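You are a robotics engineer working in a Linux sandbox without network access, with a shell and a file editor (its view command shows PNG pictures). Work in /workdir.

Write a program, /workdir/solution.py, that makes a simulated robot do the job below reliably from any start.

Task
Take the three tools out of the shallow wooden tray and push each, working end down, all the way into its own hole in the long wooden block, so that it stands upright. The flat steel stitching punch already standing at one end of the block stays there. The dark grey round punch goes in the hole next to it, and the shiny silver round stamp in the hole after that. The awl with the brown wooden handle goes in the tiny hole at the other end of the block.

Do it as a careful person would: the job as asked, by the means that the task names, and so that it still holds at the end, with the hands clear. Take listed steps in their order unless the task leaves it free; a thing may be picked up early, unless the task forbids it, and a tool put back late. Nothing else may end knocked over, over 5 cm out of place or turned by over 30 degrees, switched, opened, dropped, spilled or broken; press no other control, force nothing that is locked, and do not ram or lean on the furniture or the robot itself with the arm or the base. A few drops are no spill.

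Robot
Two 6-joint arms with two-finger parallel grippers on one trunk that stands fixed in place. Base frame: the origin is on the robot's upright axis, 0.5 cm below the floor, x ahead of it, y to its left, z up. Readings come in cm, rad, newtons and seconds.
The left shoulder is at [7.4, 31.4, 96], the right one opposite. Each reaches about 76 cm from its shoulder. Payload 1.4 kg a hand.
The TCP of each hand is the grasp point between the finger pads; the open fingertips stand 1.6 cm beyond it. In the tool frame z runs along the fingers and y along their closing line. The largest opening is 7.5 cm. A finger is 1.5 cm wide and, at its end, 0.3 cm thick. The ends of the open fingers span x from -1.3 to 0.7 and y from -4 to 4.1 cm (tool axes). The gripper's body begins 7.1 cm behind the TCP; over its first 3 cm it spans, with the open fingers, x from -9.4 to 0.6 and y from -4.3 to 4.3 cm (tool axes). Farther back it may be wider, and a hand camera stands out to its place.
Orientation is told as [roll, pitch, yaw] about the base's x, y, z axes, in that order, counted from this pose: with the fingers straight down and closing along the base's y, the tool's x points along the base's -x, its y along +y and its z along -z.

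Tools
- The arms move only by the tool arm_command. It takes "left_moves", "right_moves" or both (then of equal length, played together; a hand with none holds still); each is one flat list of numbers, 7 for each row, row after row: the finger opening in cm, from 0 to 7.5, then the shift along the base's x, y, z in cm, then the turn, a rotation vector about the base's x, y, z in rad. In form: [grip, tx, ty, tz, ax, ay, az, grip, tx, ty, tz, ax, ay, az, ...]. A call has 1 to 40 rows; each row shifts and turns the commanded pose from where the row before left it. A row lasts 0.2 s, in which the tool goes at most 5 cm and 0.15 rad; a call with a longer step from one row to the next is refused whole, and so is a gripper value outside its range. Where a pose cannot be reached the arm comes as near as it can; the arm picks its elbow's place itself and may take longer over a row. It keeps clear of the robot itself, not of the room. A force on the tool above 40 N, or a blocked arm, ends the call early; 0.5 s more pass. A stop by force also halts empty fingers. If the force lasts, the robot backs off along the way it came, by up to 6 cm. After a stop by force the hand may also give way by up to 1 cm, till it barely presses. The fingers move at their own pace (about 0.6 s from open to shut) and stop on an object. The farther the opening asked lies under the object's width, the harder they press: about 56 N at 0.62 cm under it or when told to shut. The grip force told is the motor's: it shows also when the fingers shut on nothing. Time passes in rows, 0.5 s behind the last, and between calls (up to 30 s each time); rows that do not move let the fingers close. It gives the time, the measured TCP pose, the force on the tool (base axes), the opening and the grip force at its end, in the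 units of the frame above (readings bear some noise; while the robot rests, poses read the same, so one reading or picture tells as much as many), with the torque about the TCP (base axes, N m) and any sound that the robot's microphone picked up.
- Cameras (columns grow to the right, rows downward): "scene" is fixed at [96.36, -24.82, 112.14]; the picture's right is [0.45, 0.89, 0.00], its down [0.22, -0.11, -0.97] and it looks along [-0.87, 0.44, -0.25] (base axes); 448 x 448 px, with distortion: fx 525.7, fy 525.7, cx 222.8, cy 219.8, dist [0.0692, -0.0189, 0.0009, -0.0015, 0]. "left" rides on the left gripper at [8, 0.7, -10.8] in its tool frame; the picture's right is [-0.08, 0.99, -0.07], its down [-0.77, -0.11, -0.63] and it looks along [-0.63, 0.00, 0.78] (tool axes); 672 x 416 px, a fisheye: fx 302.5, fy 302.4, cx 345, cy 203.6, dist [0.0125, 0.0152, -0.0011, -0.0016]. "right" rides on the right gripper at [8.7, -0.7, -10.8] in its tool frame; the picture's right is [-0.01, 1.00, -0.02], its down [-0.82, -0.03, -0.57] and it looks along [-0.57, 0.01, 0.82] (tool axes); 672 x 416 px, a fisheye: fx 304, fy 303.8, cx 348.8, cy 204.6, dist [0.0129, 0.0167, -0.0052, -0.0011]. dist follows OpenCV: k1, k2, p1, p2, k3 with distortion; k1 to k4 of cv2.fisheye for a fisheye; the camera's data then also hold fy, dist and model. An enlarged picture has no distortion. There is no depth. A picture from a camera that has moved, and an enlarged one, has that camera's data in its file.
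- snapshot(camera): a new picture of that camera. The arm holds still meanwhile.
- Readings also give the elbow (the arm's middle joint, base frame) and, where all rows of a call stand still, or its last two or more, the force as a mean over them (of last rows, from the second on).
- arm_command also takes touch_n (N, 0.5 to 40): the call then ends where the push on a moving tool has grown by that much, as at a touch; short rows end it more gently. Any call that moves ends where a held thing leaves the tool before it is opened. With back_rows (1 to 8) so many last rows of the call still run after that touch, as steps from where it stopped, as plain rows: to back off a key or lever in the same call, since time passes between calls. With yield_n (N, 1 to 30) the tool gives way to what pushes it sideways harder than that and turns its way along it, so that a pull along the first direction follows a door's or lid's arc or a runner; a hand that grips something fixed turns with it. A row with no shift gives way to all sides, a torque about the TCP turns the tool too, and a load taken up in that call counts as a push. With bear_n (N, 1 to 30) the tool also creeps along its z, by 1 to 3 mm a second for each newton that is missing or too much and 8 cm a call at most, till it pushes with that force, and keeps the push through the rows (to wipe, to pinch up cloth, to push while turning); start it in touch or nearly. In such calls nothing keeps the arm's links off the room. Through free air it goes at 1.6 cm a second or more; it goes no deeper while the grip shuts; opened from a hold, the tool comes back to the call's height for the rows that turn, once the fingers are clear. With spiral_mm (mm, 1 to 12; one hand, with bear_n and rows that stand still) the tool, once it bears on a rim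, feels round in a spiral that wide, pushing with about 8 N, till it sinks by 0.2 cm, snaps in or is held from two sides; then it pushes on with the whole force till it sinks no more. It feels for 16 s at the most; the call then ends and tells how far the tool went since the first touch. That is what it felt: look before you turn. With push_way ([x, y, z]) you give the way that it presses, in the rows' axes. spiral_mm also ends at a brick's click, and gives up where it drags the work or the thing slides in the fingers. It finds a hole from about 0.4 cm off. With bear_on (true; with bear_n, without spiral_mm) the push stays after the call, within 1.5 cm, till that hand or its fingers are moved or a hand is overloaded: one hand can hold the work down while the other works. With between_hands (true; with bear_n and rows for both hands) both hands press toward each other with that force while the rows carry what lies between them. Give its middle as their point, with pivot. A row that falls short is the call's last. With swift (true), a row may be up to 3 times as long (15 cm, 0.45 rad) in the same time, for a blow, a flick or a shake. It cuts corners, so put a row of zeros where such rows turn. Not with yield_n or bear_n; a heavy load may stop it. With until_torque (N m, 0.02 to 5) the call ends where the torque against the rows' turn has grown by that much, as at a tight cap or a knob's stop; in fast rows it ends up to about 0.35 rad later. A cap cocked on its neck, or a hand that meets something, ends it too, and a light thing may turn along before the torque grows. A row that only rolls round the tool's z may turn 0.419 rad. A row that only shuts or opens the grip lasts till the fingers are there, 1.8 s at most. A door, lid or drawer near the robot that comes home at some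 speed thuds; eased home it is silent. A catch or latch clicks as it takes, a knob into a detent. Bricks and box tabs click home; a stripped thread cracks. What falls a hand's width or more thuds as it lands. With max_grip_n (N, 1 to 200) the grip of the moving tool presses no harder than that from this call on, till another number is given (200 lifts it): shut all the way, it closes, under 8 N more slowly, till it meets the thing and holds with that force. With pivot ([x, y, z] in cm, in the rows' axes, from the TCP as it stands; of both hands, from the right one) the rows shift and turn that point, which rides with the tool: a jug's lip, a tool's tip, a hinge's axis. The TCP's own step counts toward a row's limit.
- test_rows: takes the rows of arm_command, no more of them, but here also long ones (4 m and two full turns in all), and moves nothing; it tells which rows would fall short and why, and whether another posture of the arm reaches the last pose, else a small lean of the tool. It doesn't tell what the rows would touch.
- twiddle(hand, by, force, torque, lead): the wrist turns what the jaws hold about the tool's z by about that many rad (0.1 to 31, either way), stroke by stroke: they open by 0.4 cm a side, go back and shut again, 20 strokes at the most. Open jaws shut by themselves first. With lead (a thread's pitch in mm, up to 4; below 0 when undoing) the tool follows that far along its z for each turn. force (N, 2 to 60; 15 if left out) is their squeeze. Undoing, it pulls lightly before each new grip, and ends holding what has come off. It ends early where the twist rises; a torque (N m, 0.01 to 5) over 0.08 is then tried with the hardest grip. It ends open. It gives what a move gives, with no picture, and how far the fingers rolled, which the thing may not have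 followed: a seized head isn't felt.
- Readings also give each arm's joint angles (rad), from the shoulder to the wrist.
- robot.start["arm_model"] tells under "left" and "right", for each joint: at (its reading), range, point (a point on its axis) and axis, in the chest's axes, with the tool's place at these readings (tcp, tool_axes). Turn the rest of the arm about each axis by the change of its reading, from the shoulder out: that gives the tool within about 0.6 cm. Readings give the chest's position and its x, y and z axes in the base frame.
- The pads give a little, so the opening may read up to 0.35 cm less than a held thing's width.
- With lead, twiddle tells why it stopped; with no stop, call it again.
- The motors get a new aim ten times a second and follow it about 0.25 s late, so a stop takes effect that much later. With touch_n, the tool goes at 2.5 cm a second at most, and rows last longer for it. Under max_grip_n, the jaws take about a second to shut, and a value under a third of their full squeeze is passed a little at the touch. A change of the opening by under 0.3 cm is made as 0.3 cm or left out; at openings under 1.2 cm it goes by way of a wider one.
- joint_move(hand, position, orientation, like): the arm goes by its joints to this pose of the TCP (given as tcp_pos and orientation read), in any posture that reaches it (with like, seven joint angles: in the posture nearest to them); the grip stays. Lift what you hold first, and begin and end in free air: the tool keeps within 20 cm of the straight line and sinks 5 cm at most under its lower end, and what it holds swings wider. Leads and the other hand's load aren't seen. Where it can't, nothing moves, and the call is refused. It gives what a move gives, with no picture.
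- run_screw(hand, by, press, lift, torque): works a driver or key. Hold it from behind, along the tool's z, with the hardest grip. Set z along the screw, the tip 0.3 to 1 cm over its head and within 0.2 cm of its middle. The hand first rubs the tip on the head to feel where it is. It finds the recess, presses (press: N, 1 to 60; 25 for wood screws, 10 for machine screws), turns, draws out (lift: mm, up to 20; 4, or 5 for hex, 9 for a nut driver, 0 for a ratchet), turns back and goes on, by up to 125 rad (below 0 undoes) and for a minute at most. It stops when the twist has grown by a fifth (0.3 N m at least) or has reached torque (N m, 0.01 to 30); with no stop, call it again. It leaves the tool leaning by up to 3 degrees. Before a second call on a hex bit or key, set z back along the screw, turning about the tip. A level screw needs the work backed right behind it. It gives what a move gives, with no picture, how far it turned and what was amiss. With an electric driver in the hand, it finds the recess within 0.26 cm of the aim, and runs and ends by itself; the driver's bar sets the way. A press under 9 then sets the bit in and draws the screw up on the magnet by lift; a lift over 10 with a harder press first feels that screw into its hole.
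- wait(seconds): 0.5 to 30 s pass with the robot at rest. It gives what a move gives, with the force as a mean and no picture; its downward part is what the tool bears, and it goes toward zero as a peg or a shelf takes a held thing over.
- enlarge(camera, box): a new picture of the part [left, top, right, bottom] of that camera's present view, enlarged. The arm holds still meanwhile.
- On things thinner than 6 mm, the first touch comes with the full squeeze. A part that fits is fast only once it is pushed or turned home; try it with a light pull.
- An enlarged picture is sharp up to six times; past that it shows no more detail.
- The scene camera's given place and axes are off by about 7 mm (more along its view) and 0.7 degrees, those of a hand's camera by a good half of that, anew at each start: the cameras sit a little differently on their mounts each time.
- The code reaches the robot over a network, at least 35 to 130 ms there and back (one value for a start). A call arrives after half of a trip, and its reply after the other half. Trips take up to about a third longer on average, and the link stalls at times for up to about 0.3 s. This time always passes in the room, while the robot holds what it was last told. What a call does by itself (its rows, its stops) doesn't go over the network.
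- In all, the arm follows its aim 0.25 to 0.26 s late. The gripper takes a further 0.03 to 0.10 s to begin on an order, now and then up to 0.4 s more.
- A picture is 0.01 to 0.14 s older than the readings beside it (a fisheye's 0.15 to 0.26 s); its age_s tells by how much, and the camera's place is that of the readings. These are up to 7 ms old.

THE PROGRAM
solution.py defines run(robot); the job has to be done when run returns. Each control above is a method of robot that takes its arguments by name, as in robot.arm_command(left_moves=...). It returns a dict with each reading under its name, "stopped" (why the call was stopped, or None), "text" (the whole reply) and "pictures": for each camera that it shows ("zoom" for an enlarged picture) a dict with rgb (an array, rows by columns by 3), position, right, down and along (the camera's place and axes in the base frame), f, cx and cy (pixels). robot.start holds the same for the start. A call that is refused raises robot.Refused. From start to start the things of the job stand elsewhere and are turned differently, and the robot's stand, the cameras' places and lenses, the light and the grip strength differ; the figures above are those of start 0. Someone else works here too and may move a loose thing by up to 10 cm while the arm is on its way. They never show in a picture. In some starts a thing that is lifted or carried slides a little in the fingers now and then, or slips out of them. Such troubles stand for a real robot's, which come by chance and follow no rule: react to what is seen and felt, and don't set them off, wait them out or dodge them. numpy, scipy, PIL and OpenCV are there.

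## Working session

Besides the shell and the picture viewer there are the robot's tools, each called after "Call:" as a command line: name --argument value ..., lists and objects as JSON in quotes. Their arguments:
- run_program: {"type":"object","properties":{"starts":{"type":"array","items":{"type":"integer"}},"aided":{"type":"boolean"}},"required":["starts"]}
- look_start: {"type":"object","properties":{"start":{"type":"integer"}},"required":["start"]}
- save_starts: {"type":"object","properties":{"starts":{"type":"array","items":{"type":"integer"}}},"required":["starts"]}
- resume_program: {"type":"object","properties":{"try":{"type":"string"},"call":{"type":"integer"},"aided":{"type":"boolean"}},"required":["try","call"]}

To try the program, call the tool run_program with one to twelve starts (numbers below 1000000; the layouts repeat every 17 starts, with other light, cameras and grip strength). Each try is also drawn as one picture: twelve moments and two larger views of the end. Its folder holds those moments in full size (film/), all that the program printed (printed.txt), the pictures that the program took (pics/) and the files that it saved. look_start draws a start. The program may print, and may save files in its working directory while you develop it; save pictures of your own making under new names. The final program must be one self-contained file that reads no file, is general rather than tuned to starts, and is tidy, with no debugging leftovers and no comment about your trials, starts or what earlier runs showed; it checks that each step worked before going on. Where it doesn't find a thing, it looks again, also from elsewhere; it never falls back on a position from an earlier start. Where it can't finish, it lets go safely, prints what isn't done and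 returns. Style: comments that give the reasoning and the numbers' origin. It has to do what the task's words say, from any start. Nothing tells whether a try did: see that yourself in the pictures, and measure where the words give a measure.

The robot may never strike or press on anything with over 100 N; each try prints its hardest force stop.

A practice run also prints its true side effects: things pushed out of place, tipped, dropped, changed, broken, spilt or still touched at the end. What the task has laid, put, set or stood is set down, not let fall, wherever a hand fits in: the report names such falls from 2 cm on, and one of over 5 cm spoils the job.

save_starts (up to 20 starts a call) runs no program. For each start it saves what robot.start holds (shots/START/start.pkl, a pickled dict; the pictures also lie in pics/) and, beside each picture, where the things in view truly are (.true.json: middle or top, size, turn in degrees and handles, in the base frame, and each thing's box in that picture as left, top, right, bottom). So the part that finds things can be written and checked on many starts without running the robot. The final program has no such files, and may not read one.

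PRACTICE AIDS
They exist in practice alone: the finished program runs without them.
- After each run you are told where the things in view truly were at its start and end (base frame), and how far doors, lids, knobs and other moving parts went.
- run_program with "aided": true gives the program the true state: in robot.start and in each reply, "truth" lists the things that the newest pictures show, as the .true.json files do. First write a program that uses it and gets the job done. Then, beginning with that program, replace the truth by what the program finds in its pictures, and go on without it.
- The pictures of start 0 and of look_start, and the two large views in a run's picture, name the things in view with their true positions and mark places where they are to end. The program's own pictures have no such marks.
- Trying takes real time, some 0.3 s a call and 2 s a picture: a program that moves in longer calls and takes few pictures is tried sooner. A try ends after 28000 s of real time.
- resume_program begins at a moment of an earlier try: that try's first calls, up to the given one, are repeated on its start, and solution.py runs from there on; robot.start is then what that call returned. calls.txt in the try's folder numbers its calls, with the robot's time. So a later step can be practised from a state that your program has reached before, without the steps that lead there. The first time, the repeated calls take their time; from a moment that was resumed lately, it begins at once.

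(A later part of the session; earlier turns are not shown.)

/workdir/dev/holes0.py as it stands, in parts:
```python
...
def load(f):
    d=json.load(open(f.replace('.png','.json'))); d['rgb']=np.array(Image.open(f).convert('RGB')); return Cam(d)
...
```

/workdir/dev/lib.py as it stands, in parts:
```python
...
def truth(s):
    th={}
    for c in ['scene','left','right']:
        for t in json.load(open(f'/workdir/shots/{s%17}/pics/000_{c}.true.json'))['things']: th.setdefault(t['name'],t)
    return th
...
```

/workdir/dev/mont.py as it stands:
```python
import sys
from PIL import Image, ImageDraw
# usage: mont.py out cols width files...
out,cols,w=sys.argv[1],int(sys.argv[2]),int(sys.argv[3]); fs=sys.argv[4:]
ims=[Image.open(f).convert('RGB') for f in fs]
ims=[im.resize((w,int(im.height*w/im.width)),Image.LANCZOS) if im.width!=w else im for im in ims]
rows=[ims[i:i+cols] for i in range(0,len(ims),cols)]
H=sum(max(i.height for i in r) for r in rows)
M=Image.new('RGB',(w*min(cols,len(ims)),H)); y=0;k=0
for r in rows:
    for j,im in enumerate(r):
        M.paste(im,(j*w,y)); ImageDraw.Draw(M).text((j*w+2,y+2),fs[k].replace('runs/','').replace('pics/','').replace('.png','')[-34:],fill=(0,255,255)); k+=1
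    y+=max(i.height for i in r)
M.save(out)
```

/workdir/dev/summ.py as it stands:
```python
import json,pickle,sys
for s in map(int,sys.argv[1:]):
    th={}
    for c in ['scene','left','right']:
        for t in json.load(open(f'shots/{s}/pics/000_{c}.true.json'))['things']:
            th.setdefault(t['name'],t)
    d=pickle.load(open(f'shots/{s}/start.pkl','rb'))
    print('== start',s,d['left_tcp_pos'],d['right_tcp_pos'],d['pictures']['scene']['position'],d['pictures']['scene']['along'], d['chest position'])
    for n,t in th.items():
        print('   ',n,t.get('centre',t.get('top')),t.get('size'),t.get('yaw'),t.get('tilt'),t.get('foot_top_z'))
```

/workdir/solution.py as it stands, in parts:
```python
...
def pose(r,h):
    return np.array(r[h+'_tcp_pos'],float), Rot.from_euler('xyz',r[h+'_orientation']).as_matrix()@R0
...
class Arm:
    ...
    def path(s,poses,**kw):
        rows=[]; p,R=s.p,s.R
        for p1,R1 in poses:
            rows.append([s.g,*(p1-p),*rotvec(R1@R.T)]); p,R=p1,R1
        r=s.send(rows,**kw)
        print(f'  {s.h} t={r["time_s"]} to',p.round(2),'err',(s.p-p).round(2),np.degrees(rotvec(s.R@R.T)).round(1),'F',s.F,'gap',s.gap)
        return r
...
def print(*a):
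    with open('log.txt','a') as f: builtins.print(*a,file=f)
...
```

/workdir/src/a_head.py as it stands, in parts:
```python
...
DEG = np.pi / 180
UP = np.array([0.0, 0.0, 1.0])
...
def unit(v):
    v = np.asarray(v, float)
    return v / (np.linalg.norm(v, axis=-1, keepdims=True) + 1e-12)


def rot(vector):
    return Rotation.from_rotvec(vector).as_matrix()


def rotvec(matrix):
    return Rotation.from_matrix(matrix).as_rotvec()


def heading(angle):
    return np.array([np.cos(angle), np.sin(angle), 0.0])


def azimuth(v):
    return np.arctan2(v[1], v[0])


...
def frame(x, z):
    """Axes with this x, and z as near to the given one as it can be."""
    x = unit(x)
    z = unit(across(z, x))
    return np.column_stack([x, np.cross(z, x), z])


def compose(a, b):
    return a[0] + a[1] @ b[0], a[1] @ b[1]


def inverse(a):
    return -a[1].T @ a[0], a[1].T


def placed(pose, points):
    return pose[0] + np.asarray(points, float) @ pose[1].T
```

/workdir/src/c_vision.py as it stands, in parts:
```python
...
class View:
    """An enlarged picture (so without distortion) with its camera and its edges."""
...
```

```bash
cd /workdir && python dev/summ.py $(seq 0 16) | grep -E "==|punch |stamp |awl |block|tray" | grep -v " hole \[" | cut -c1-150; python dev/feas.py
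```

```text
== start 0 [22.38, 50.1, 100.25] [27.0, -3.6, 100.38] [ 96.36 -24.82 112.14] [-0.8652  0.4366 -0.2465] [0.01, 0.01, 95.98]
    round hole punch [40.2, 27.8, 81.5] [1.0, 1.0, 10.0] -96.0 90 [81.0, 82.0]
    star stamp [39.7, 22.1, 81.5] [1.2, 1.2, 10.5] -96.0 91 [80.8, 82.2]
    scratch awl [39.9, 19.5, 82.2] [2.9, 2.9, 11.5] 128.0 86 [80.4, 84.1]
    stitching punch [46.8, 6.1, 86.8] [1.6, 0.9, 11.0] -99.0 0 [81.3, 92.3]
    tool block [46.6, -1.1, 82.5] [20.0, 5.5, 4.0] -91.0 0 [80.5, 84.5]
    finished work tray [40.5, 22.8, 81.7] [18.9, 13.2, 2.4] -96.0 0 [80.5, 82.8]
== start 1 [24.32, 48.49, 101.85] [26.59, -5.58, 99.2] [ 95.92 -35.89 108.8 ] [-0.824   0.5262 -0.21  ] [0.0, 0.0, 96.0]
    round hole punch [43.2, 27.2, 80.4] [1.0, 1.0, 10.0] -96.0 90 [79.9, 80.9]
    star stamp [42.5, 20.8, 80.4] [1.2, 1.2, 10.5] -96.0 91 [79.7, 81.1]
    scratch awl [43.5, 16.5, 81.1] [2.9, 2.9, 11.5] 6.0 87 [79.0, 83.2]
    stitching punch [48.2, -0.5, 85.5] [1.6, 0.9, 11.0] -98.0 0 [80.0, 91.0]
    tool block [47.7, -7.7, 81.2] [20.0, 5.5, 4.0] -94.0 0 [79.2, 83.2]
    finished work tray [43.5, 20.6, 80.6] [21.3, 14.9, 2.7] -96.0 0 [79.2, 81.9]
== start 2 [29.6, 41.24, 100.59] [27.78, -18.49, 100.79] [ 91.81 -56.41 115.67] [-0.7383  0.6043 -0.2997] [0.01, 0.03, 96.01]
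    round hole punch [42.2, 10.5, 82.0] [1.0, 1.0, 10.0] -77.0 90 [81.5, 82.5]
    star stamp [43.5, 4.5, 82.0] [1.2, 1.2, 10.5] -77.0 91 [81.3, 82.7]
    scratch awl [45.3, 1.0, 82.7] [2.9, 2.9, 11.5] -179.0 87 [80.6, 84.8]
    stitching punch [50.5, -17.0, 87.2] [1.6, 0.9, 11.0] -115.0 0 [81.7, 92.7]
    tool block [48.6, -23.9, 82.9] [20.0, 5.5, 4.0] -105.0 0 [80.9, 84.9]
    finished work tray [44.7, 4.6, 82.2] [20.7, 14.5, 2.6] -77.0 0 [80.9, 83.5]
== start 3 [30.01, 40.49, 99.78] [30.08, -25.34, 103.34] [  8.53 -73.1  120.51] [ 0.4716  0.812  -0.3438] [0.0, 0.01, 96.01]
    round hole punch [52.1, 5.9, 81.2] [1.0, 1.0, 10.0] -110.0 90 [80.7, 81.7]
    star stamp [49.9, 0.1, 81.2] [1.2, 1.2, 10.5] -110.0 91 [80.5, 81.9]
    scratch awl [49.4, -3.8, 81.9] [2.9, 2.9, 11.5] 93.0 87 [80.1, 83.7]
    stitching punch [51.0, -19.0, 86.3] [1.6, 0.9, 11.0] 107.0 0 [80.8, 91.8]
    tool block [53.1, -25.9, 82.0] [20.0, 5.5, 4.0] -73.0 0 [80.0, 84.0]
    finished work tray [51.0, -0.4, 81.3] [20.5, 14.4, 2.6] -110.0 0 [80.0, 82.6]
== start 4 [22.65, 50.4, 102.37] [26.97, -4.61, 99.38] [101.12 -18.89 125.69] [-0.8252  0.3451 -0.4472] [-0.0, -0.01, 95.99]
    round hole punch [44.3, 30.4, 80.6] [1.0, 1.0, 10.0] -74.0 90 [80.1, 81.1]
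    star stamp [45.9, 24.3, 80.6] [1.2, 1.2, 10.5] -74.0 91 [79.9, 81.3]
    scratch awl [48.1, 20.8, 81.3] [2.9, 2.9, 11.5] 107.0 87 [79.6, 83.1]
    stitching punch [50.9, 5.6, 85.8] [1.6, 0.9, 11.0] 101.0 0 [80.3, 91.3]
    tool block [51.7, -1.5, 81.5] [20.0, 5.5, 4.0] -83.0 0 [79.5, 83.5]
    finished work tray [47.0, 24.5, 80.8] [21.1, 14.8, 2.6] -74.0 0 [79.5, 82.1]
== start 5 [30.98, 12.61, 99.99] [29.82, -14.65, 100.0] [102.97 -23.71 113.99] [-0.9047  0.3158 -0.286 ] [-0.01, 0.01, 95.98]
    round hole punch [41.4, 19.2, 81.2] [1.0, 1.0, 10.0] -71.0 90 [80.7, 81.7]
    star stamp [43.3, 13.4, 81.2] [1.2, 1.2, 10.5] -71.0 91 [80.5, 81.9]
    scratch awl [45.4, 10.1, 81.9] [2.9, 2.9, 11.5] 131.0 87 [80.1, 83.7]
    stitching punch [49.8, -4.5, 86.4] [1.6, 0.9, 11.0] -78.0 0 [80.9, 91.9]
    finished work tray [44.5, 13.7, 81.3] [20.3, 14.2, 2.5] -71.0 0 [80.1, 82.6]
    tool block [50.2, -11.7, 82.1] [20.0, 5.5, 4.0] -87.0 0 [80.1, 84.1]
== start 6 [22.94, 49.43, 100.55] [26.38, -7.08, 100.52] [ 34.07 -58.29 125.26] [ 0.0974  0.9117 -0.3991] [-0.0, -0.0, 96.01]
    round hole punch [46.2, 29.6, 81.7] [1.0, 1.0, 10.0] -80.0 90 [81.2, 82.2]
    star stamp [47.2, 23.5, 81.7] [1.2, 1.2, 10.5] -80.0 91 [81.0, 82.4]
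    scratch awl [48.8, 20.1, 82.4] [2.9, 2.9, 11.5] 178.0 87 [80.3, 84.5]
    stitching punch [47.9, 3.2, 86.9] [1.6, 0.9, 11.0] 117.0 0 [81.4, 92.4]
    tool block [50.4, -3.5, 82.6] [20.0, 5.5, 4.0] -69.0 0 [80.6, 84.6]
    finished work tray [48.4, 23.6, 81.9] [20.6, 14.5, 2.6] -80.0 0 [80.6, 83.2]
== start 7 [28.32, 43.44, 99.38] [33.35, -24.83, 99.72] [ 86.79 -45.15 125.76] [-0.7113  0.5496 -0.4382] [0.0, -0.01, 95.99]
    round hole punch [41.1, 15.2, 80.9] [1.0, 1.0, 10.0] -92.0 90 [80.4, 81.4]
    star stamp [40.8, 9.0, 80.9] [1.2, 1.2, 10.5] -92.0 91 [80.2, 81.6]
    scratch awl [41.7, 5.4, 81.6] [2.9, 2.9, 11.5] 166.0 87 [79.6, 83.7]
    stitching punch [42.1, -10.4, 86.1] [1.6, 0.9, 11.0] 71.0 0 [80.6, 91.6]
    tool block [41.0, -17.5, 81.8] [20.0, 5.5, 4.0] -99.0 0 [79.8, 83.8]
    finished work tray [42.0, 8.9, 81.1] [20.6, 14.5, 2.6] -92.0 0 [79.8, 82.4]
== start 8 [30.37, 39.14, 99.99] [31.86, -23.21, 100.15] [-24.95 -95.96 124.67] [ 0.5851  0.767  -0.2634] [0.0, -0.02, 96.01]
    round hole punch [50.5, 1.6, 81.3] [1.0, 1.0, 10.0] -77.0 90 [80.8, 81.8]
    star stamp [51.9, -3.9, 81.3] [1.2, 1.2, 10.5] -77.0 91 [80.6, 82.0]
    scratch awl [53.0, -6.3, 82.0] [2.9, 2.9, 11.5] 147.0 86 [80.2, 83.8]
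    stitching punch [49.3, -21.8, 86.5] [1.6, 0.9, 11.0] 103.0 0 [81.0, 92.0]
    tool block [51.0, -28.8, 82.2] [20.0, 5.5, 4.0] -77.0 0 [80.2, 84.2]
    finished work tray [52.5, -3.0, 81.4] [18.9, 13.2, 2.4] -77.0 0 [80.2, 82.6]
== start 9 [30.2, 39.22, 99.12] [27.63, -28.16, 99.16] [ -9.02 -67.39 121.51] [ 0.6077  0.7196 -0.336 ] [-0.01, 0.0, 96.01]
    round hole punch [45.2, 4.9, 80.4] [1.0, 1.0, 10.0] -105.0 90 [79.9, 80.9]
    star stamp [43.7, -0.9, 80.4] [1.2, 1.2, 10.5] -104.0 91 [79.7, 81.1]
    scratch awl [43.8, -4.6, 81.1] [2.9, 2.9, 11.5] 21.0 87 [79.0, 83.2]
    stitching punch [44.9, -19.6, 85.6] [1.6, 0.9, 11.0] 107.0 0 [80.1, 91.1]
    tool block [47.1, -26.5, 81.3] [20.0, 5.5, 4.0] -73.0 0 [79.3, 83.3]
    finished work tray [44.8, -1.3, 80.5] [20.1, 14.1, 2.5] -105.0 0 [79.3, 81.8]
== start 10 [23.83, 48.42, 103.33] [25.54, -9.63, 102.55] [106.44 -23.62 117.76] [-0.8653  0.3843 -0.3218] [-0.0, 0.0, 95.99]
    round hole punch [50.4, 27.8, 81.3] [1.0, 1.0, 10.0] -103.0 90 [80.8, 81.8]
    star stamp [49.0, 21.8, 81.3] [1.2, 1.2, 10.5] -103.0 91 [80.6, 82.0]
    scratch awl [49.1, 18.0, 82.0] [2.9, 2.9, 11.5] 155.0 87 [79.9, 84.1]
    stitching punch [54.1, 1.2, 86.5] [1.6, 0.9, 11.0] -102.0 0 [81.0, 92.0]
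    tool block [52.6, -5.9, 82.2] [20.0, 5.5, 4.0] -102.0 0 [80.2, 84.2]
    finished work tray [50.1, 21.4, 81.5] [20.6, 14.5, 2.6] -103.0 0 [80.2, 82.7]
== start 11 [29.96, 40.37, 99.54] [32.61, -29.78, 99.76] [-135.06  -94.22  178.27] [ 0.8099  0.4453 -0.3818] [0.0, -0.0, 96.0]
    round hole punch [42.9, 8.2, 80.9] [1.0, 1.0, 10.0] -82.0 90 [80.4, 81.4]
    star stamp [44.1, 1.6, 80.9] [1.2, 1.2, 10.5] -82.0 91 [80.2, 81.6]
    scratch awl [45.1, -1.0, 81.6] [2.9, 2.9, 11.5] 142.0 86 [79.8, 83.4]
    stitching punch [44.9, -18.7, 86.1] [1.6, 0.9, 11.0] 107.0 0 [80.6, 91.6]
    tool block [47.0, -25.6, 81.8] [20.0, 5.5, 4.0] -73.0 0 [79.8, 83.8]
    finished work tray [44.9, 2.5, 81.0] [19.4, 13.6, 2.4] -82.0 0 [79.8, 82.3]
== start 12 [25.41, 47.46, 99.12] [26.24, -7.63, 99.29] [ -33.58 -120.66  133.07] [ 0.494   0.8332 -0.2485] [0.0, -0.02, 96.0]
    round hole punch [48.8, 22.1, 80.4] [1.0, 1.0, 10.0] -73.0 90 [79.9, 80.9]
    star stamp [50.6, 17.2, 80.4] [1.2, 1.2, 10.5] -73.0 91 [79.7, 81.1]
    scratch awl [51.8, 14.5, 81.1] [2.9, 2.9, 11.5] 150.0 86 [79.3, 82.9]
    stitching punch [55.2, -2.1, 85.6] [1.6, 0.9, 11.0] -69.0 0 [80.1, 91.1]
    tool block [58.0, -8.7, 81.3] [20.0, 5.5, 4.0] -67.0 0 [79.3, 83.3]
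    finished work tray [51.1, 17.7, 80.5] [18.7, 13.1, 2.3] -73.0 0 [79.3, 81.7]
== start 13 [19.1, 52.25, 100.8] [27.01, -3.43, 100.95] [ 39.1  -87.06 135.14] [-0.0374  0.9318 -0.3612] [0.0, -0.02, 95.99]
    round hole punch [41.2, 37.7, 82.1] [1.0, 1.0, 10.0] -72.0 90 [81.6, 82.6]
    star stamp [43.1, 31.8, 82.1] [1.2, 1.2, 10.5] -72.0 91 [81.4, 82.8]
    scratch awl [45.1, 28.6, 82.8] [2.9, 2.9, 11.5] -174.0 87 [80.7, 84.9]
    stitching punch [47.9, 12.0, 87.3] [1.6, 0.9, 11.0] -75.0 0 [81.8, 92.8]
    tool block [48.0, 4.8, 83.0] [20.0, 5.5, 4.0] -89.0 0 [81.0, 85.0]
    finished work tray [44.2, 32.0, 82.3] [20.6, 14.5, 2.6] -72.0 0 [81.0, 83.6]
== start 14 [24.95, 48.09, 99.78] [26.37, -6.6, 100.0] [ 14.82 -61.62 112.87] [ 0.3698  0.9012 -0.2259] [0.0, 0.0, 96.01]
    round hole punch [46.9, 24.2, 81.1] [1.0, 1.0, 10.0] -78.0 90 [80.6, 81.6]
    star stamp [48.1, 18.1, 81.1] [1.2, 1.2, 10.5] -78.0 91 [80.4, 81.8]
    scratch awl [49.8, 14.7, 81.8] [2.9, 2.9, 11.5] 180.0 87 [79.8, 83.9]
    stitching punch [53.1, 0.3, 86.3] [1.6, 0.9, 11.0] -99.0 0 [80.8, 91.8]
    tool block [53.8, -6.8, 82.0] [20.0, 5.5, 4.0] -85.0 0 [80.0, 84.0]
    finished work tray [49.3, 18.2, 81.3] [20.6, 14.5, 2.6] -78.0 0 [80.0, 82.6]
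== start 15 [30.43, 39.26, 99.36] [33.24, -26.43, 99.6] [-30.72 -99.32 116.97] [ 0.6139  0.7674 -0.185 ] [-0.0, -0.02, 96.0]
    round hole punch [47.1, 4.7, 80.8] [1.0, 1.0, 10.0] -101.0 90 [80.3, 81.3]
    star stamp [46.1, -1.2, 80.8] [1.2, 1.2, 10.5] -101.0 91 [80.1, 81.5]
    scratch awl [46.4, -4.8, 81.5] [2.9, 2.9, 11.5] 25.0 87 [79.4, 83.6]
    stitching punch [49.5, -22.3, 86.0] [1.6, 0.9, 11.0] 127.0 0 [80.5, 91.5]
    tool block [52.2, -28.9, 81.7] [20.0, 5.5, 4.0] -67.0 0 [79.7, 83.7]
    finished work tray [47.1, -1.6, 80.9] [20.0, 14.0, 2.5] -101.0 0 [79.7, 82.2]
== start 16 [30.24, 39.47, 99.23] [29.29, -26.54, 99.5] [ -6.57 -70.82 109.36] [ 0.6492  0.7386 -0.1817] [0.01, 0.01, 95.96]
    round hole punch [44.9, 4.0, 80.6] [1.0, 1.0, 10.0] -96.0 90 [80.1, 81.1]
    star stamp [44.5, -1.6, 80.6] [1.2, 1.2, 10.5] -96.0 91 [79.9, 81.3]
    scratch awl [44.7, -4.3, 81.3] [2.9, 2.9, 11.5] 128.0 86 [79.5, 83.1]
    stitching punch [46.3, -18.4, 85.8] [1.6, 0.9, 11.0] 92.0 0 [80.3, 91.3]
    tool block [46.6, -25.6, 81.5] [20.0, 5.5, 4.0] -88.0 0 [79.5, 83.5]
    finished work tray [45.3, -1.0, 80.7] [18.9, 13.2, 2.4] -96.0 0 [79.5, 81.9]
[0.763 0.061 1.674 1.4   0.01  0.759] [-0.763, 0.061, 0.0, 1.674, 1.4, 1.581, -0.761] [1.06581410e-14 7.10542736e-15 0.00000000e+00] 5.230191280070073e-16
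[0.804 0.377 1.28  1.485 0.002 0.802] [0.805, 0.375, 0.0, 1.281, 1.484, 1.569, 0.803] [ 3.55271368e-15  7.54951657e-15 -1.42108547e-14] 4.440892098500626e-16
 0 l:0.51,-1,+00,+00 r:                | l:0.50,-1,+00,+00 r:                | l:0.49,+1,+00,+00 r:0.30,+1,+05,-15 | 
 1 l:0.47,-1,+00,+00 r:                | l:0.47,-1,+00,+00 r:                | l:0.49,+1,+00,+00 r:0.29,-1,+25,-05 | 
 2 l:0.34,-1,+00,+00 r:0.28,-1,+20,+00 | l:0.31,-1,+05,+00 r:0.39,-1,+15,+00 | l:0.28,+1,-10,+00 r:0.32,-1,+05,-05 | 
 3 l:0.40,-1,+15,+00 r:0.34,-1,+25,+10 | l:0.58,-1,+20,+00 r:0.30,-1,+20,+00 | l:0.26,-1,-10,-05 r:0.30,-1,+10,+00 | 
 4 l:0.44,-1,+00,+00 r:                | l:0.39,-1,+00,+00 r:                | l:0.36,+1,+00,+00 r:0.04,+1,+25,-20 | 
 5 l:0.48,-1,+00,+00 r:-0.40,+1,+20,+00 | l:0.38,-1,+00,+00 r:0.40,-1,+25,+05 | l:0.38,+1,-05,+00 r:0.29,-1,+10,-10 | 
 6 l:0.34,-1,+00,+00 r:                | l:0.29,-1,+00,+00 r:                | l:0.30,+1,+00,+00 r:-0.05,+1,+25,-20 | 
 7 l:0.44,-1,+00,+00 r:0.35,-1,+20,+10 | l:0.37,-1,+00,+00 r:0.28,-1,+10,+05 | l:0.33,+1,+00,+00 r:0.32,-1,+10,+00 | 
 8 l:0.42,-1,+20,+00 r:0.34,-1,+20,+00 | l:0.31,-1,+25,-05 r:0.25,-1,+15,+00 | l:-0.96,-1,-10,-05 r:0.28,+1,-20,+00 | 
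 9 l:0.28,-1,+05,+00 r:0.29,-1,+10,+05 | l:0.38,-1,+10,+00 r:0.26,-1,+05,+00 | l:0.26,+1,-15,+00 r:0.27,-1,+00,+00 | 
10 l:0.36,-1,+05,+00 r:                | l:0.39,-1,+05,+00 r:                | l:0.35,+1,+00,+00 r:-0.45,+1,+25,-20 | 
11 l:0.30,-1,+00,+00 r:0.47,-1,+20,+00 | l:0.40,-1,+10,+00 r:0.30,-1,+10,+00 | l:0.29,+1,-10,+00 r:0.27,-1,+00,+00 | 
12 l:0.26,-1,+00,+00 r:                | l:0.31,-1,+05,+00 r:-0.50,+1,+25,+10 | l:0.41,+1,-10,+00 r:                | 
13 l:0.45,-1,+00,+00 r:                | l:0.42,-1,+00,+00 r:                | l:0.44,+1,+00,+00 r:                | 
14 l:0.33,-1,+00,+00 r:                | l:0.40,-1,+05,+00 r:-0.36,+1,+25,+10 | l:0.30,+1,-05,+00 r:0.25,-1,+20,-20 | 
15 l:0.39,-1,+10,+00 r:0.30,-1,+20,+00 | l:0.46,-1,+15,+00 r:0.29,-1,+10,+00 | l:0.37,+1,-25,+00 r:0.31,-1,+05,+00 | 
16 l:0.27,-1,+05,+00 r:0.32,-1,+15,+00 | l:0.29,-1,+10,+00 r:0.40,-1,+10,+00 | l:0.45,+1,-15,+00 r:0.30,+1,+00,+00 | 
```

```bash
cd /workdir && ls runs/006_start0 runs/006_start0/pics runs/003_start2/pics | head -80; python dev/mont.py dev/m.png 3 500 runs/006_start0/pics/*zoom.png runs/003_start2/pics/018_zoom.png
```

```text
runs/003_start2/pics:
000_left.json
000_left.png
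000_right.json
000_right.png
000_scene.json
000_scene.png
002_left.json
002_left.png
003_zoom.json
003_zoom.png
005_zoom.json
005_zoom.png
009_zoom.json
009_zoom.png
011_zoom.json
011_zoom.png
014_zoom.json
014_zoom.png
016_zoom.json
016_zoom.png
018_zoom.json
018_zoom.png
021_zoom.json
021_zoom.png
022_left.json
022_left.png
023_zoom.json
023_zoom.png
065_zoom.json
065_zoom.png

runs/006_start0:
calls.txt
film
film.png
log.txt
pics
printed.txt
solution.py

runs/006_start0/pics:
000_left.json
000_left.png
000_right.json
000_right.png
000_scene.json
000_scene.png
002_zoom.json
002_zoom.png
005_zoom.json
005_zoom.png
007_zoom.json
007_zoom.png
009_zoom.json
009_zoom.png
012_zoom.json
012_zoom.png
```

View /workdir/dev/m.png

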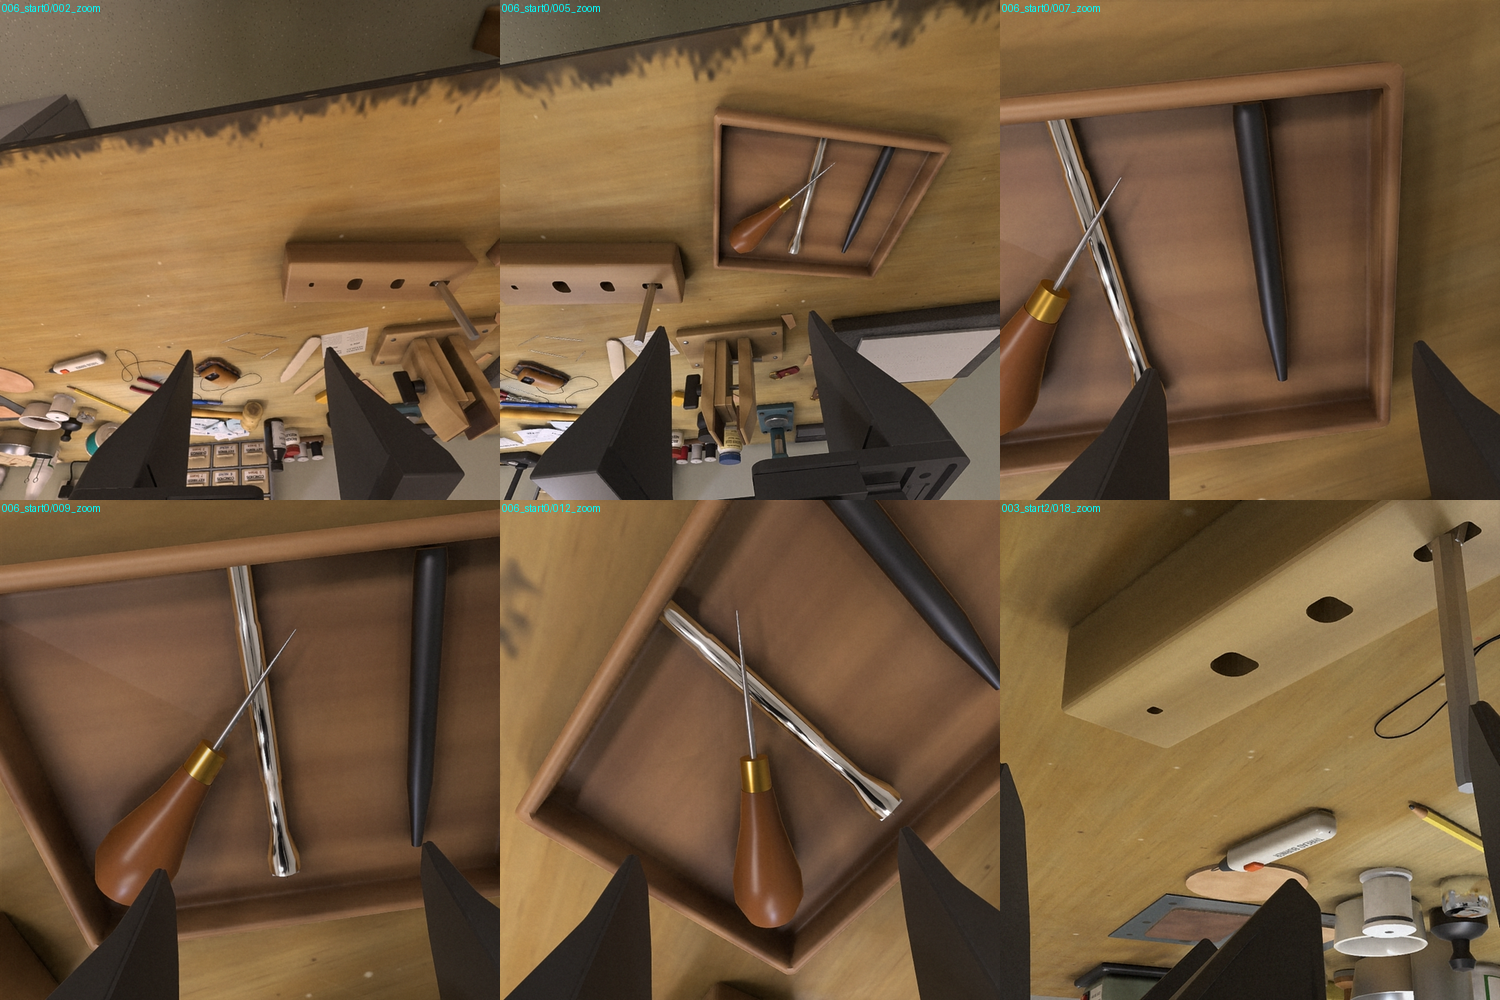

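```bash
cd /workdir && cat dev/e2.py; head -60 runs/004_start2/printed.txt | cut -c1-170; python dev/mont.py dev/m.png 3 560 runs/003_start2/pics/023_zoom.png runs/003_start2/pics/005_zoom.png start0/pics/000_scene.png
```

```text
D=np.radians
def run(robot):
    T={t['name']:t for t in robot.start['truth']}
    A=Arm(robot,'right')
    hole=np.array(T['star stamp hole']['top'])+[0,0,3.2]
    d=hole-BASE['right']; az=np.arctan2(d[1],d[0])
    R=hold_R(-UP,-heading(az+0.2),D(50),1); p=hole+UP*13
    A.swing(p,R)
    qc=ik('right',p,R); q0=qc.copy(); log=[]
    print('q',q0.round(2))
    def to(q):
        nonlocal qc
        a,b=fk('right',qc),fk('right',q); qc=q
        A.send([[7.5,*(b[0]-a[0]),*rotvec(b[1]@a[1].T)]])
        qm=ik('right',A.p,A.R); log.append((q-q0,qm-q0))
        print(np.round((q-q0)*1000).astype(int),np.round((qm-q)*1000,1),np.round((qm-q0)*1000,1))
    sg=np.array([1,1,-1,1,1,1.])
    for c in [10,20,30,33,36,39,42,38,34,30,26,22,18,14,10,6,2,-2,-6,-10,-30,-20,-10,0,-30,0,-22,0,-15,0]:
        to(q0+sg*c/1000)
  right t=2.4 to [ 48.  -26.2  97.9] err [-0.05  0.09  0.35] [-0.  -0.3 -0.1] F [ 0.  -0.5  2. ] gap 7.5
q [ 0.05  0.13  1.8   0.53  0.15 -0.19]
[ 10  10 -10  10  10  10] [ -1.9 -12.5   5.8  -6.1  -9.1  -1.7] [ 8.1 -2.5 -4.2  3.9  0.9  8.3]
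[ 20  20 -20  20  20  20] [  1.6 -12.4  14.6 -12.5 -10.3   2.3] [21.6  7.6 -5.4  7.5  9.7 22.3]
[ 30  30 -30  30  30  30] [  0.7 -10.    9.8  -5.5  -9.6   2.9] [ 30.7  20.  -20.2  24.5  20.4  32.9]
[ 33  33 -33  33  33  33] [ -0.6 -13.1  13.6  -8.8  -9.8  -1.3] [ 32.4  19.9 -19.4  24.2  23.2  31.7]
[ 36  36 -36  36  36  36] [ -1.3 -10.3  12.6  -7.4  -6.   -3.3] [ 34.7  25.7 -23.4  28.6  30.   32.7]
[ 39  39 -39  39  39  39] [  0.9 -13.4  15.8 -11.2 -11.2  -2.1] [ 39.9  25.6 -23.2  27.8  27.8  36.9]
[ 42  42 -42  42  42  42] [-1.8 -8.  11.1 -4.5 -6.5 -5.3] [ 40.2  34.  -30.9  37.5  35.5  36.7]
[ 38  38 -38  38  38  38] [-0.  -5.3  7.9 -1.8 -1.8 -2.9] [ 38.   32.7 -30.1  36.2  36.2  35.1]
[ 34  34 -34  34  34  34] [ 1.6 -1.8  4.5 -1.  -3.4  2.8] [ 35.6  32.2 -29.5  33.   30.6  36.8]
[ 30  30 -30  30  30  30] [ 4.2  1.9  0.   3.7 -0.6  5.7] [ 34.2  31.9 -30.   33.7  29.4  35.7]
[ 26  26 -26  26  26  26] [ 2.1  6.4 -4.1  8.1  4.6  1.7] [ 28.1  32.4 -30.1  34.1  30.6  27.7]
[ 22  22 -22  22  22  22] [ 4.2  7.5 -0.2  2.1 -3.6  4.9] [ 26.2  29.5 -22.2  24.1  18.4  26.9]
[ 18  18 -18  18  18  18] [ 3.6 10.5 -0.5 -1.   2.1  2. ] [ 21.6  28.5 -18.5  17.   20.1  20. ]
[ 14  14 -14  14  14  14] [ 4.4 11.2 -2.6  1.9 -2.6  3.8] [ 18.4  25.2 -16.6  15.9  11.4  17.8]
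[ 10  10 -10  10  10  10] [ 4.9  8.4  1.1 -1.3  0.1  2.8] [14.9 18.4 -8.9  8.7 10.1 12.8]
[ 6  6 -6  6  6  6] [ 1.1 11.5 -0.5 -0.8  3.1  2.7] [ 7.1 17.5 -6.5  5.2  9.1  8.7]
[ 2  2 -2  2  2  2] [ 4.4 13.5 -4.4  1.8  0.9  4.3] [ 6.4 15.5 -6.4  3.8  2.9  6.3]
[-2 -2  2 -2 -2 -2] [ 2.6  8.7  4.2 -4.8  6.2  5.5] [ 0.6  6.7  6.2 -6.8  4.2  3.5]
[-6 -6  6 -6 -6 -6] [ 3.2 11.1  2.1 -1.3  8.6  0.8] [-2.8  5.1  8.1 -7.3  2.6 -5.2]
[-10 -10  10 -10 -10 -10] [ 3.2 10.2  0.4 -0.1  1.3  3.3] [ -6.8   0.2  10.4 -10.1  -8.7  -6.7]
[-30 -30  30 -30 -30 -30] [ 2.  11.4 -4.7  4.   9.2  2.8] [-28.  -18.6  25.3 -26.  -20.8 -27.2]
[-20 -20  20 -20 -20 -20] [-2.   3.9  3.6 -2.9 -3.2 -0.3] [-22.  -16.1  23.6 -22.9 -23.2 -20.3]
[-10 -10  10 -10 -10 -10] [-3.5 -4.6  3.5 -4.6 -6.8  0. ] [-13.5 -14.6  13.5 -14.6 -16.8 -10. ]
[0 0 0 0 0 0] [-5.5 -4.9  7.  -4.9 -4.  -7.4] [-5.5 -4.9  7.  -4.9 -4.  -7.4]
[-30 -30  30 -30 -30 -30] [ 3.2  9.2  4.5 -5.8  6.2  2.7] [-26.8 -20.8  34.5 -35.8 -23.8 -27.3]
[0 0 0 0 0 0] [ -2.6 -11.2  10.9  -5.7  -5.5  -3.1] [ -2.6 -11.2  10.9  -5.7  -5.5  -3.1]
[-22 -22  22 -22 -22 -22] [ 7.3  9.4 -6.9  5.4 -0.6  4. ] [-14.7 -12.6  15.1 -16.6 -22.6 -18. ]
[0 0 0 0 0 0] [ -6.1 -11.3  15.1  -8.3  -2.5  -3.8] [ -6.1 -11.3  15.1  -8.3  -2.5  -3.8]
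[-15 -15  15 -15 -15 -15] [ 3.2  2.3 -0.3  2.   6.   7.2] [-11.8 -12.7  14.7 -13.   -9.   -7.8]
[0 0 0 0 0 0] [-3.6 -8.6  8.3 -2.6 -4.4 -2.1] [-3.6 -8.6  8.3 -2.6 -4.4 -2.1]
```

View /workdir/dev/m.png

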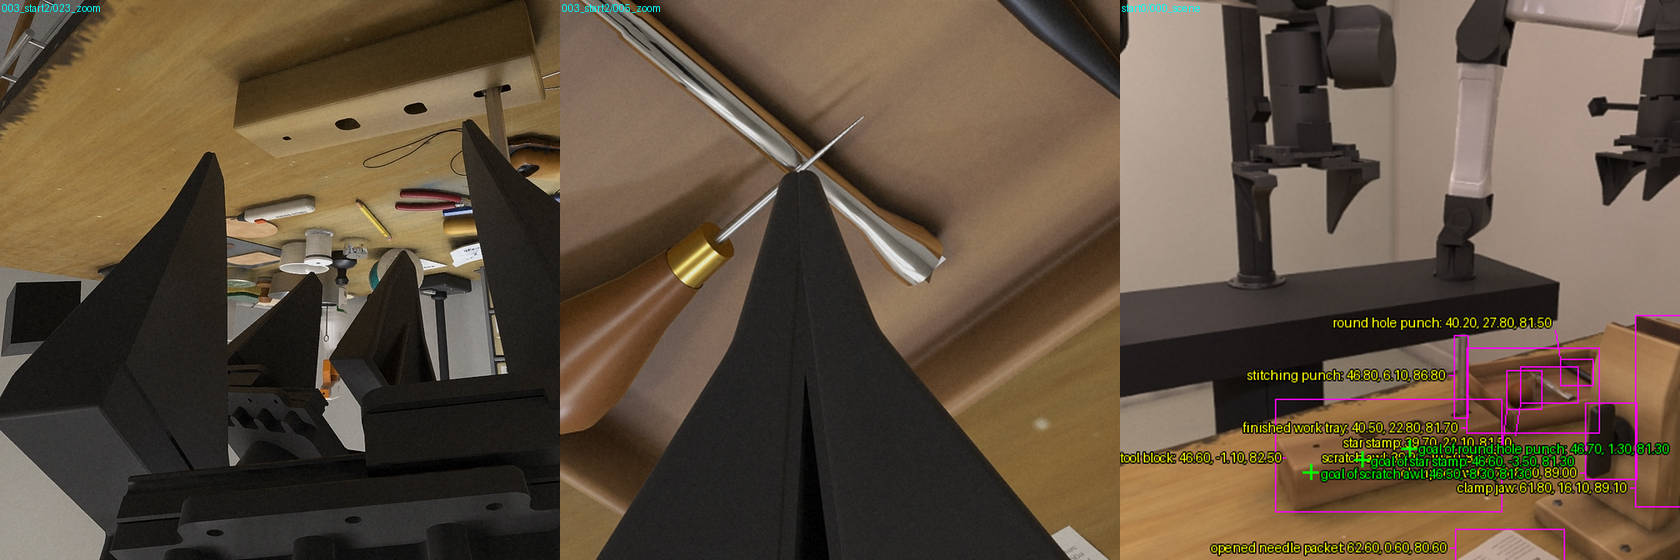

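```bash
cd /workdir && cat > src/d_arm.py <<'EOF'
# ---------------------------------------------------------------------- arms

class Trouble(Exception):
    """A step has not worked; the text tells what was seen or felt."""


class Arm:
    """One arm with its gripper and its camera.

    The link lengths and joint ranges are those of robot.start["arm_model"]. The
    joints: a swivel, three hinges in one upright plane, a sideways swing, a roll."""

    UPPER, FORE, BEND, WRIST = 26.4, 25.225, 0.2403, 7.4
    LOW = np.array([-2.0, -1.536, 0.40, -1.536, -1.536, -2.059])
    HIGH = np.array([2.0, 2.059, 3.054, 1.536, 1.536, 2.059])
    # How far friction keeps each joint behind its command. These are the lower ends
    # of what the readings show, so that making up for them never overshoots.
    LAG = np.array([3.0, 10.0, 6.0, 3.0, 3.5, 3.0]) / 1000

    def __init__(self, robot, name):
        self.robot, self.name = robot, name
        self.base = np.array([6.0, 30.0 if name == "left" else -30.0, 96.0])
        self.opening = 7.5
        self.lag = np.zeros(6)
        self.tool = self.held = None        # what it holds, and that thing's pose in the hand
        self.read(robot.start)
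        self.lens = robot.start["pictures"][name]
        axes = frame(self.lens["right"], np.asarray(self.lens["along"], float))
        self.mount = compose(inverse(self.pose), (np.asarray(self.lens["position"], float), axes))
        self.mount_error = np.zeros(3)

    def read(self, reply):
        turn = Rotation.from_euler("xyz", reply[self.name + "_orientation"]).as_matrix()
        self.pose = np.array(reply[self.name + "_tcp_pos"], float), turn @ np.diag([-1.0, 1, -1])
        self.gap = reply[self.name + "_finger_gap"]

    def pose_at(self, q):
        out = heading(q[0])
        upper, fore, wrist, ahead = (np.sin(a) * out + np.cos(a) * UP for a in (
            q[1], q[1] + q[2] - self.BEND, q[1:4].sum(), q[1:4].sum() + np.pi / 2))
        z = np.cos(q[4]) * wrist + np.sin(q[4]) * np.cross(UP, out)
        x = np.cos(q[5]) * ahead + np.sin(q[5]) * np.cross(z, ahead)
        place = self.base + 2 * out + self.UPPER * upper + self.FORE * fore + self.WRIST * wrist
        return place + 4.4 * x + 16.63 * z, frame(x, z)

    def joints(self, pose):
        """The joint angles for a pose, or for a stack of poses."""
        x, y, z = np.moveaxis(pose[1], -1, 0)
        wrist = pose[0] - 4.4 * x - 16.63 * z - self.base
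        out = unit(wrist * [1, 1, 0])
        pitch = np.arctan2((z * out).sum(-1), z[..., 2]) % (2 * np.pi)
        swing = np.arcsin(np.clip((z * np.cross(UP, out)).sum(-1), -1, 1))
        ahead = np.cos(pitch)[..., None] * out - np.sin(pitch)[..., None] * UP
        roll = np.arctan2(-(ahead * y).sum(-1), (ahead * x).sum(-1))
        far = (wrist * out).sum(-1) - 2 - self.WRIST * np.sin(pitch)
        high = wrist[..., 2] - self.WRIST * np.cos(pitch)
        cos = (far ** 2 + high ** 2 - self.UPPER ** 2 - self.FORE ** 2) / (2 * self.UPPER * self.FORE)
        elbow = np.arccos(np.clip(cos, -1, 1))      # too far gives a straight arm: out of range
        lift = np.arctan2(far, high) - np.arctan2(self.FORE * np.sin(elbow),
                                                  self.UPPER + self.FORE * np.cos(elbow))
        elbow = elbow + self.BEND
        return np.stack([azimuth(out), lift, elbow, pitch - lift - elbow, swing, roll], -1)

    def room(self, pose):
        """How far the tightest joint is from the end of its range."""
        q = self.joints(pose)
        return np.minimum(q - self.LOW, self.HIGH - q).min(-1)

    def follow(self, path, pressing=False):
        """Go through these joint angles, one to a row. Each joint's command runs ahead
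        by its lag, else a joint that turns back would stand still for up to a
        centimetre of the tool's way. Returns whether the way was free."""
        for first in range(0, len(path), 40):
            part = np.asarray(path[first:first + 40])
            now = self.joints(self.pose)
            ways = np.diff(part, axis=0, prepend=now[None]) * len(part)
            aims = np.vstack([now + self.lag, part + self.LAG * np.clip(ways / 0.002, -1, 1)])
            poses = [self.pose_at(q) for q in aims]
            rows = [[self.opening, *(b[0] - a[0]), *rotvec(b[1] @ a[1].T)] for a, b in zip(poses, poses[1:])]
            reply = self.robot.arm_command(**{self.name + "_moves": np.ravel(rows).tolist()})
            self.read(reply)
            self.lag = aims[-1] - self.joints(self.pose)
            if reply["stopped"] or not pressing:      # in free air, any more than that is sag
                self.lag = np.clip(self.lag, -self.LAG, self.LAG)
            if reply["stopped"]:
                return False
        return True

    def straight(self, pose, step=2.0, pressing=False):
        """Move in a straight line, by so many cm a row."""
        place, axes = self.pose
        shift, turn = pose[0] - place, rotvec(pose[1] @ axes.T)
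        rows = int(max(np.linalg.norm(shift) / step, np.linalg.norm(turn) / 0.1)) + 1
        shares = np.arange(1, rows + 1)[:, None] / rows
        return self.follow(self.joints((place + shares * shift, rot(shares * turn) @ axes)), pressing)

    def shift(self, by, step=2.0, pressing=False):
        return self.straight((self.pose[0] + by, self.pose[1]), step, pressing)

    def arc(self, pose):
        """Joint angles for a smooth swing to this pose. A straight line between far
        poses could leave the joints' ranges; this way cannot."""
        first, last = self.joints(self.pose), self.joints(pose)
        poses = [self.pose_at(q) for q in np.linspace(first, last, 9)]
        # Rows of 3.5 cm and 0.11 rad at most leave room for the lag within a row's limits.
        pace = max(max(np.linalg.norm(b[0] - a[0]) / 3.5, np.linalg.norm(rotvec(b[1] @ a[1].T)) / 0.11)
                   for a, b in zip(poses, poses[1:]))
        t = np.linspace(0, 1, int(12 * pace) + 3)[1:, None]
        return first + (last - first) * t * t * (3 - 2 * t)

    def grip(self, opening):
        self.opening = float(opening)
        self.read(self.robot.arm_command(**{self.name + "_moves": [self.opening] + [0.0] * 6}))

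    def look(self, points, margin):
        """An enlarged picture of these points, with a margin in cm around them."""
        local = placed(inverse(compose(self.pose, self.mount)), np.atleast_2d(points))
        angles = np.arctan2(np.hypot(local[:, :1], local[:, 1:2]), local[:, 2:])
        pixels = [self.lens["cx"], self.lens["cy"]] + self.lens["f"] * angles * unit(local[:, :2])
        pad = self.lens["f"] * margin / np.linalg.norm(local, axis=1, keepdims=True)
        size = np.array(self.lens["rgb"].shape[1::-1])
        low, high = np.clip([(pixels - pad).min(0), (pixels + pad).max(0)], 0, size)
        side = int(np.clip((high - low).max(), size[0] / 6, size[1]))     # sharp up to six times
        left, top = (int(a) for a in np.clip((low + high - side) / 2, 0, size - side))
        reply = self.robot.enlarge(camera=self.name, box=[left, top, left + side, top + side])
        return View(reply["pictures"]["zoom"], self.pose[1] @ self.mount_error)

    def viewpoint(self, target, bearing, dip, distance):
        """The hand's pose that shows the target in the half of the picture that the
        fingers leave free: 19 degrees off the camera's axis."""
        sight = np.cos(dip) * heading(bearing) - np.sin(dip) * UP
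        camera = frame(np.cross(UP, sight), sight) @ rot([-19 * DEG, 0, 0])
        return compose((target - distance * sight, camera), inverse(self.mount))


EOF
python - <<'EOF'
import re
s=open('/workdir/src/a_head.py').read()
s=s.replace("return np.arctan2(v[1], v[0])","return np.arctan2(v[..., 1], v[..., 0])")
open('/workdir/src/a_head.py','w').write(s)
EOF
cat > dev/rec.py <<'EOF'

# ---- development harness (not part of the final program)
import json as _json, builtins as _b, time as _time
np.set_printoptions(suppress=True,precision=2,linewidth=200)
def log(*a):
    with open('log.txt','a') as f: _b.print(*[round(x,2) if isinstance(x,(float,np.floating)) else x for x in a],file=f)
class Rec:
    def __init__(s,robot):
        s.r=robot; s.start=robot.start; s.Refused=robot.Refused; s.n=0; s.last=robot.start; s.truth={t['name']:t for t in robot.start.get('truth',[])}
    def __getattr__(s,name):
        def call(**kw):
            r=getattr(s.r,name)(**kw); s.n+=1
            if 'left_tcp_pos' in r: s.last=r
            if name=='enlarge': s.truth.update({t['name']:t for t in r.get('truth',[])})
            d={k:v for k,v in s.last.items() if k.startswith(('left_','right_','time'))}
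            d.update(n=s.n,call=name,kw=kw,stopped=r.get('stopped'))
            if name in('enlarge','snapshot'): d['truth']=r.get('truth')
            else:
                extra=[l for l in r['text'].split('\n') if not l.startswith(('left_','right_','chest','time_s','truth')) and 'joints allow' not in l]
                if r['stopped'] or extra: log('   !!',s.n,r['stopped'],extra)
            with open('rec.txt','a') as f: f.write(_json.dumps(d,default=lambda o:np.asarray(o).tolist())+'\n')
            return r
        return call
EOF
cat > dev/e4.py <<'EOF'
def run(robot):
    robot=Rec(robot)
    L,R=Arm(robot,'left'),Arm(robot,'right')
    for A,y in ((R,-14),(L,16)):
        A.follow(A.arc(A.viewpoint(np.array([43,y,81.]),0,58*DEG,38)))
        for dy in (-12,12): A.look([43,y+dy,81],16)
        A.look(placed(A.pose,[[0,-4,0],[0,4,0]]),1.5)
    for A,y in ((R,-14),(L,16)):
        A.follow(A.arc((np.array([40,y,100.]),rot([0,-25*DEG,0])@np.diag([-1.,1,-1]))))
        for g in (7.5,3.2):
            A.grip(g)
            A.look(placed(A.pose,[[0,-4,0],[0,4,0]]),1.5)
    R.follow(R.arc((np.array([40,-20,100.]),np.diag([-1.,1,-1]))))
    P=np.array([42,-20,108.])
    best=max(((L.room(L.viewpoint(P,b*DEG,d*DEG,30))-0.004*abs(b+90)-0.004*abs(d),b,d) for b in range(-90,-50,5) for d in range(0,30,5)))
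    log(best)
    L.grip(7.5)
    L.follow(L.arc(L.viewpoint(P,best[1]*DEG,best[2]*DEG,30)))
    L.look(P,16); L.look(P-[1,0,5],6)
    R.follow(R.arc((np.array([40,-20,100.]),rot([0,0,-1.3])@np.diag([-1.,1,-1]))))
    L.look(P,16); L.look(P-[1,0,5],6)
EOF
cat src/[a-d]_*.py dev/rec.py dev/e4.py > solution.py
python - <<'EOF'
exec(open('/workdir/dev/lib.py').read())
class Rb: start=pickle.load(open('/workdir/shots/0/start.pkl','rb'))
L,R=Arm(Rb,'left'),Arm(Rb,'right')
for A,y in ((R,-14),(L,16)):
    p=A.viewpoint(np.array([43,y,81.]),0,58*DEG,38); print(p[0],A.joints(p),A.room(p),len(A.arc(p)), A.pose_at(A.joints(p))[0])
P=np.array([42,-20,108.])
best=max(((L.room(L.viewpoint(P,b*DEG,d*DEG,30))-0.004*abs(b+90)-0.004*abs(d),b,d) for b in range(-90,-50,5) for d in range(0,30,5)));print(best)
for s in range(17):
    T=truth(s); print(s,T['finished work tray']['centre'],T['tool block']['centre'],{k:v.get('centre') for k,v in T.items() if 'clamp' in k or 'pony' in k})
print({k for s in range(17) for k in truth(s)})
EOF
```

```text
[ 34.29 -13.47 105.13] [ 0.55  0.19  1.32  1.41 -0.17  0.52] 0.13083223724028192 7 [ 34.29 -13.47 105.13]
[ 33.01  15.2  104.48] [-0.44  0.11  1.44  1.37  0.02 -0.52] 0.16327979158019756 20 [ 33.01  15.2  104.48]
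(np.float64(1.0595923624007084), -60, 0)
0 [40.5, 22.8, 81.7] [46.6, -1.1, 82.5] {'clamp screw': [62.7, 8.4, 89.0], 'clamp jaw': [61.8, 16.1, 89.1]}
1 [43.5, 20.6, 80.6] [47.7, -7.7, 81.2] {'clamp screw': [63.8, 9.1, 87.8], 'clamp jaw': [63.4, 16.9, 87.9]}
2 [44.7, 4.6, 82.2] [48.6, -23.9, 82.9] {}
3 [51.0, -0.4, 81.3] [53.1, -25.9, 82.0] {}
4 [47.0, 24.5, 80.8] [51.7, -1.5, 81.5] {'clamp screw': [68.3, 8.2, 88.0]}
5 [44.5, 13.7, 81.3] [50.2, -11.7, 82.1] {'clamp jaw': [64.7, 19.7, 88.7], 'clamp screw': [65.4, 12.0, 88.6]}
6 [48.4, 23.6, 81.9] [50.4, -3.5, 82.6] {'clamp screw': [67.0, 3.2, 89.1]}
7 [42.0, 8.9, 81.1] [41.0, -17.5, 81.8] {'clamp screw': [63.2, -1.3, 88.3]}
8 [52.5, -3.0, 81.4] [51.0, -28.8, 82.2] {'clamp screw': [70.6, -4.3, 88.7]}
9 [44.8, -1.3, 80.5] [47.1, -26.5, 81.3] {}
10 [50.1, 21.4, 81.5] [52.6, -5.9, 82.2] {}
11 [44.9, 2.5, 81.0] [47.0, -25.6, 81.8] {}
12 [51.1, 17.7, 80.5] [58.0, -8.7, 81.3] {}
13 [44.2, 32.0, 82.3] [48.0, 4.8, 83.0] {'clamp screw': [64.7, 12.0, 89.5]}
14 [49.3, 18.2, 81.3] [53.8, -6.8, 82.0] {}
15 [47.1, -1.6, 80.9] [52.2, -28.9, 81.7] {'clamp jaw': [65.8, 17.6, 88.3]}
16 [45.3, -1.0, 80.7] [46.6, -25.6, 81.5] {}
{'bone folder', 'thread burner', 'pliers handle', 'finished work tray', 'tool block', 'punching pad', 'leather key fob holder', 'scratch awl', 'thread burner button', 'star stamp', 'opened needle packet', 'granite slab', 'round hole punch', 'awl hole', 'waxed thread', 'stitching punch', 'leather offcut', 'clamp jaw', 'broken needle point', 'star stamp hole', 'spare harness needle', 'round hole punch hole', 'clamp screw'}
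```

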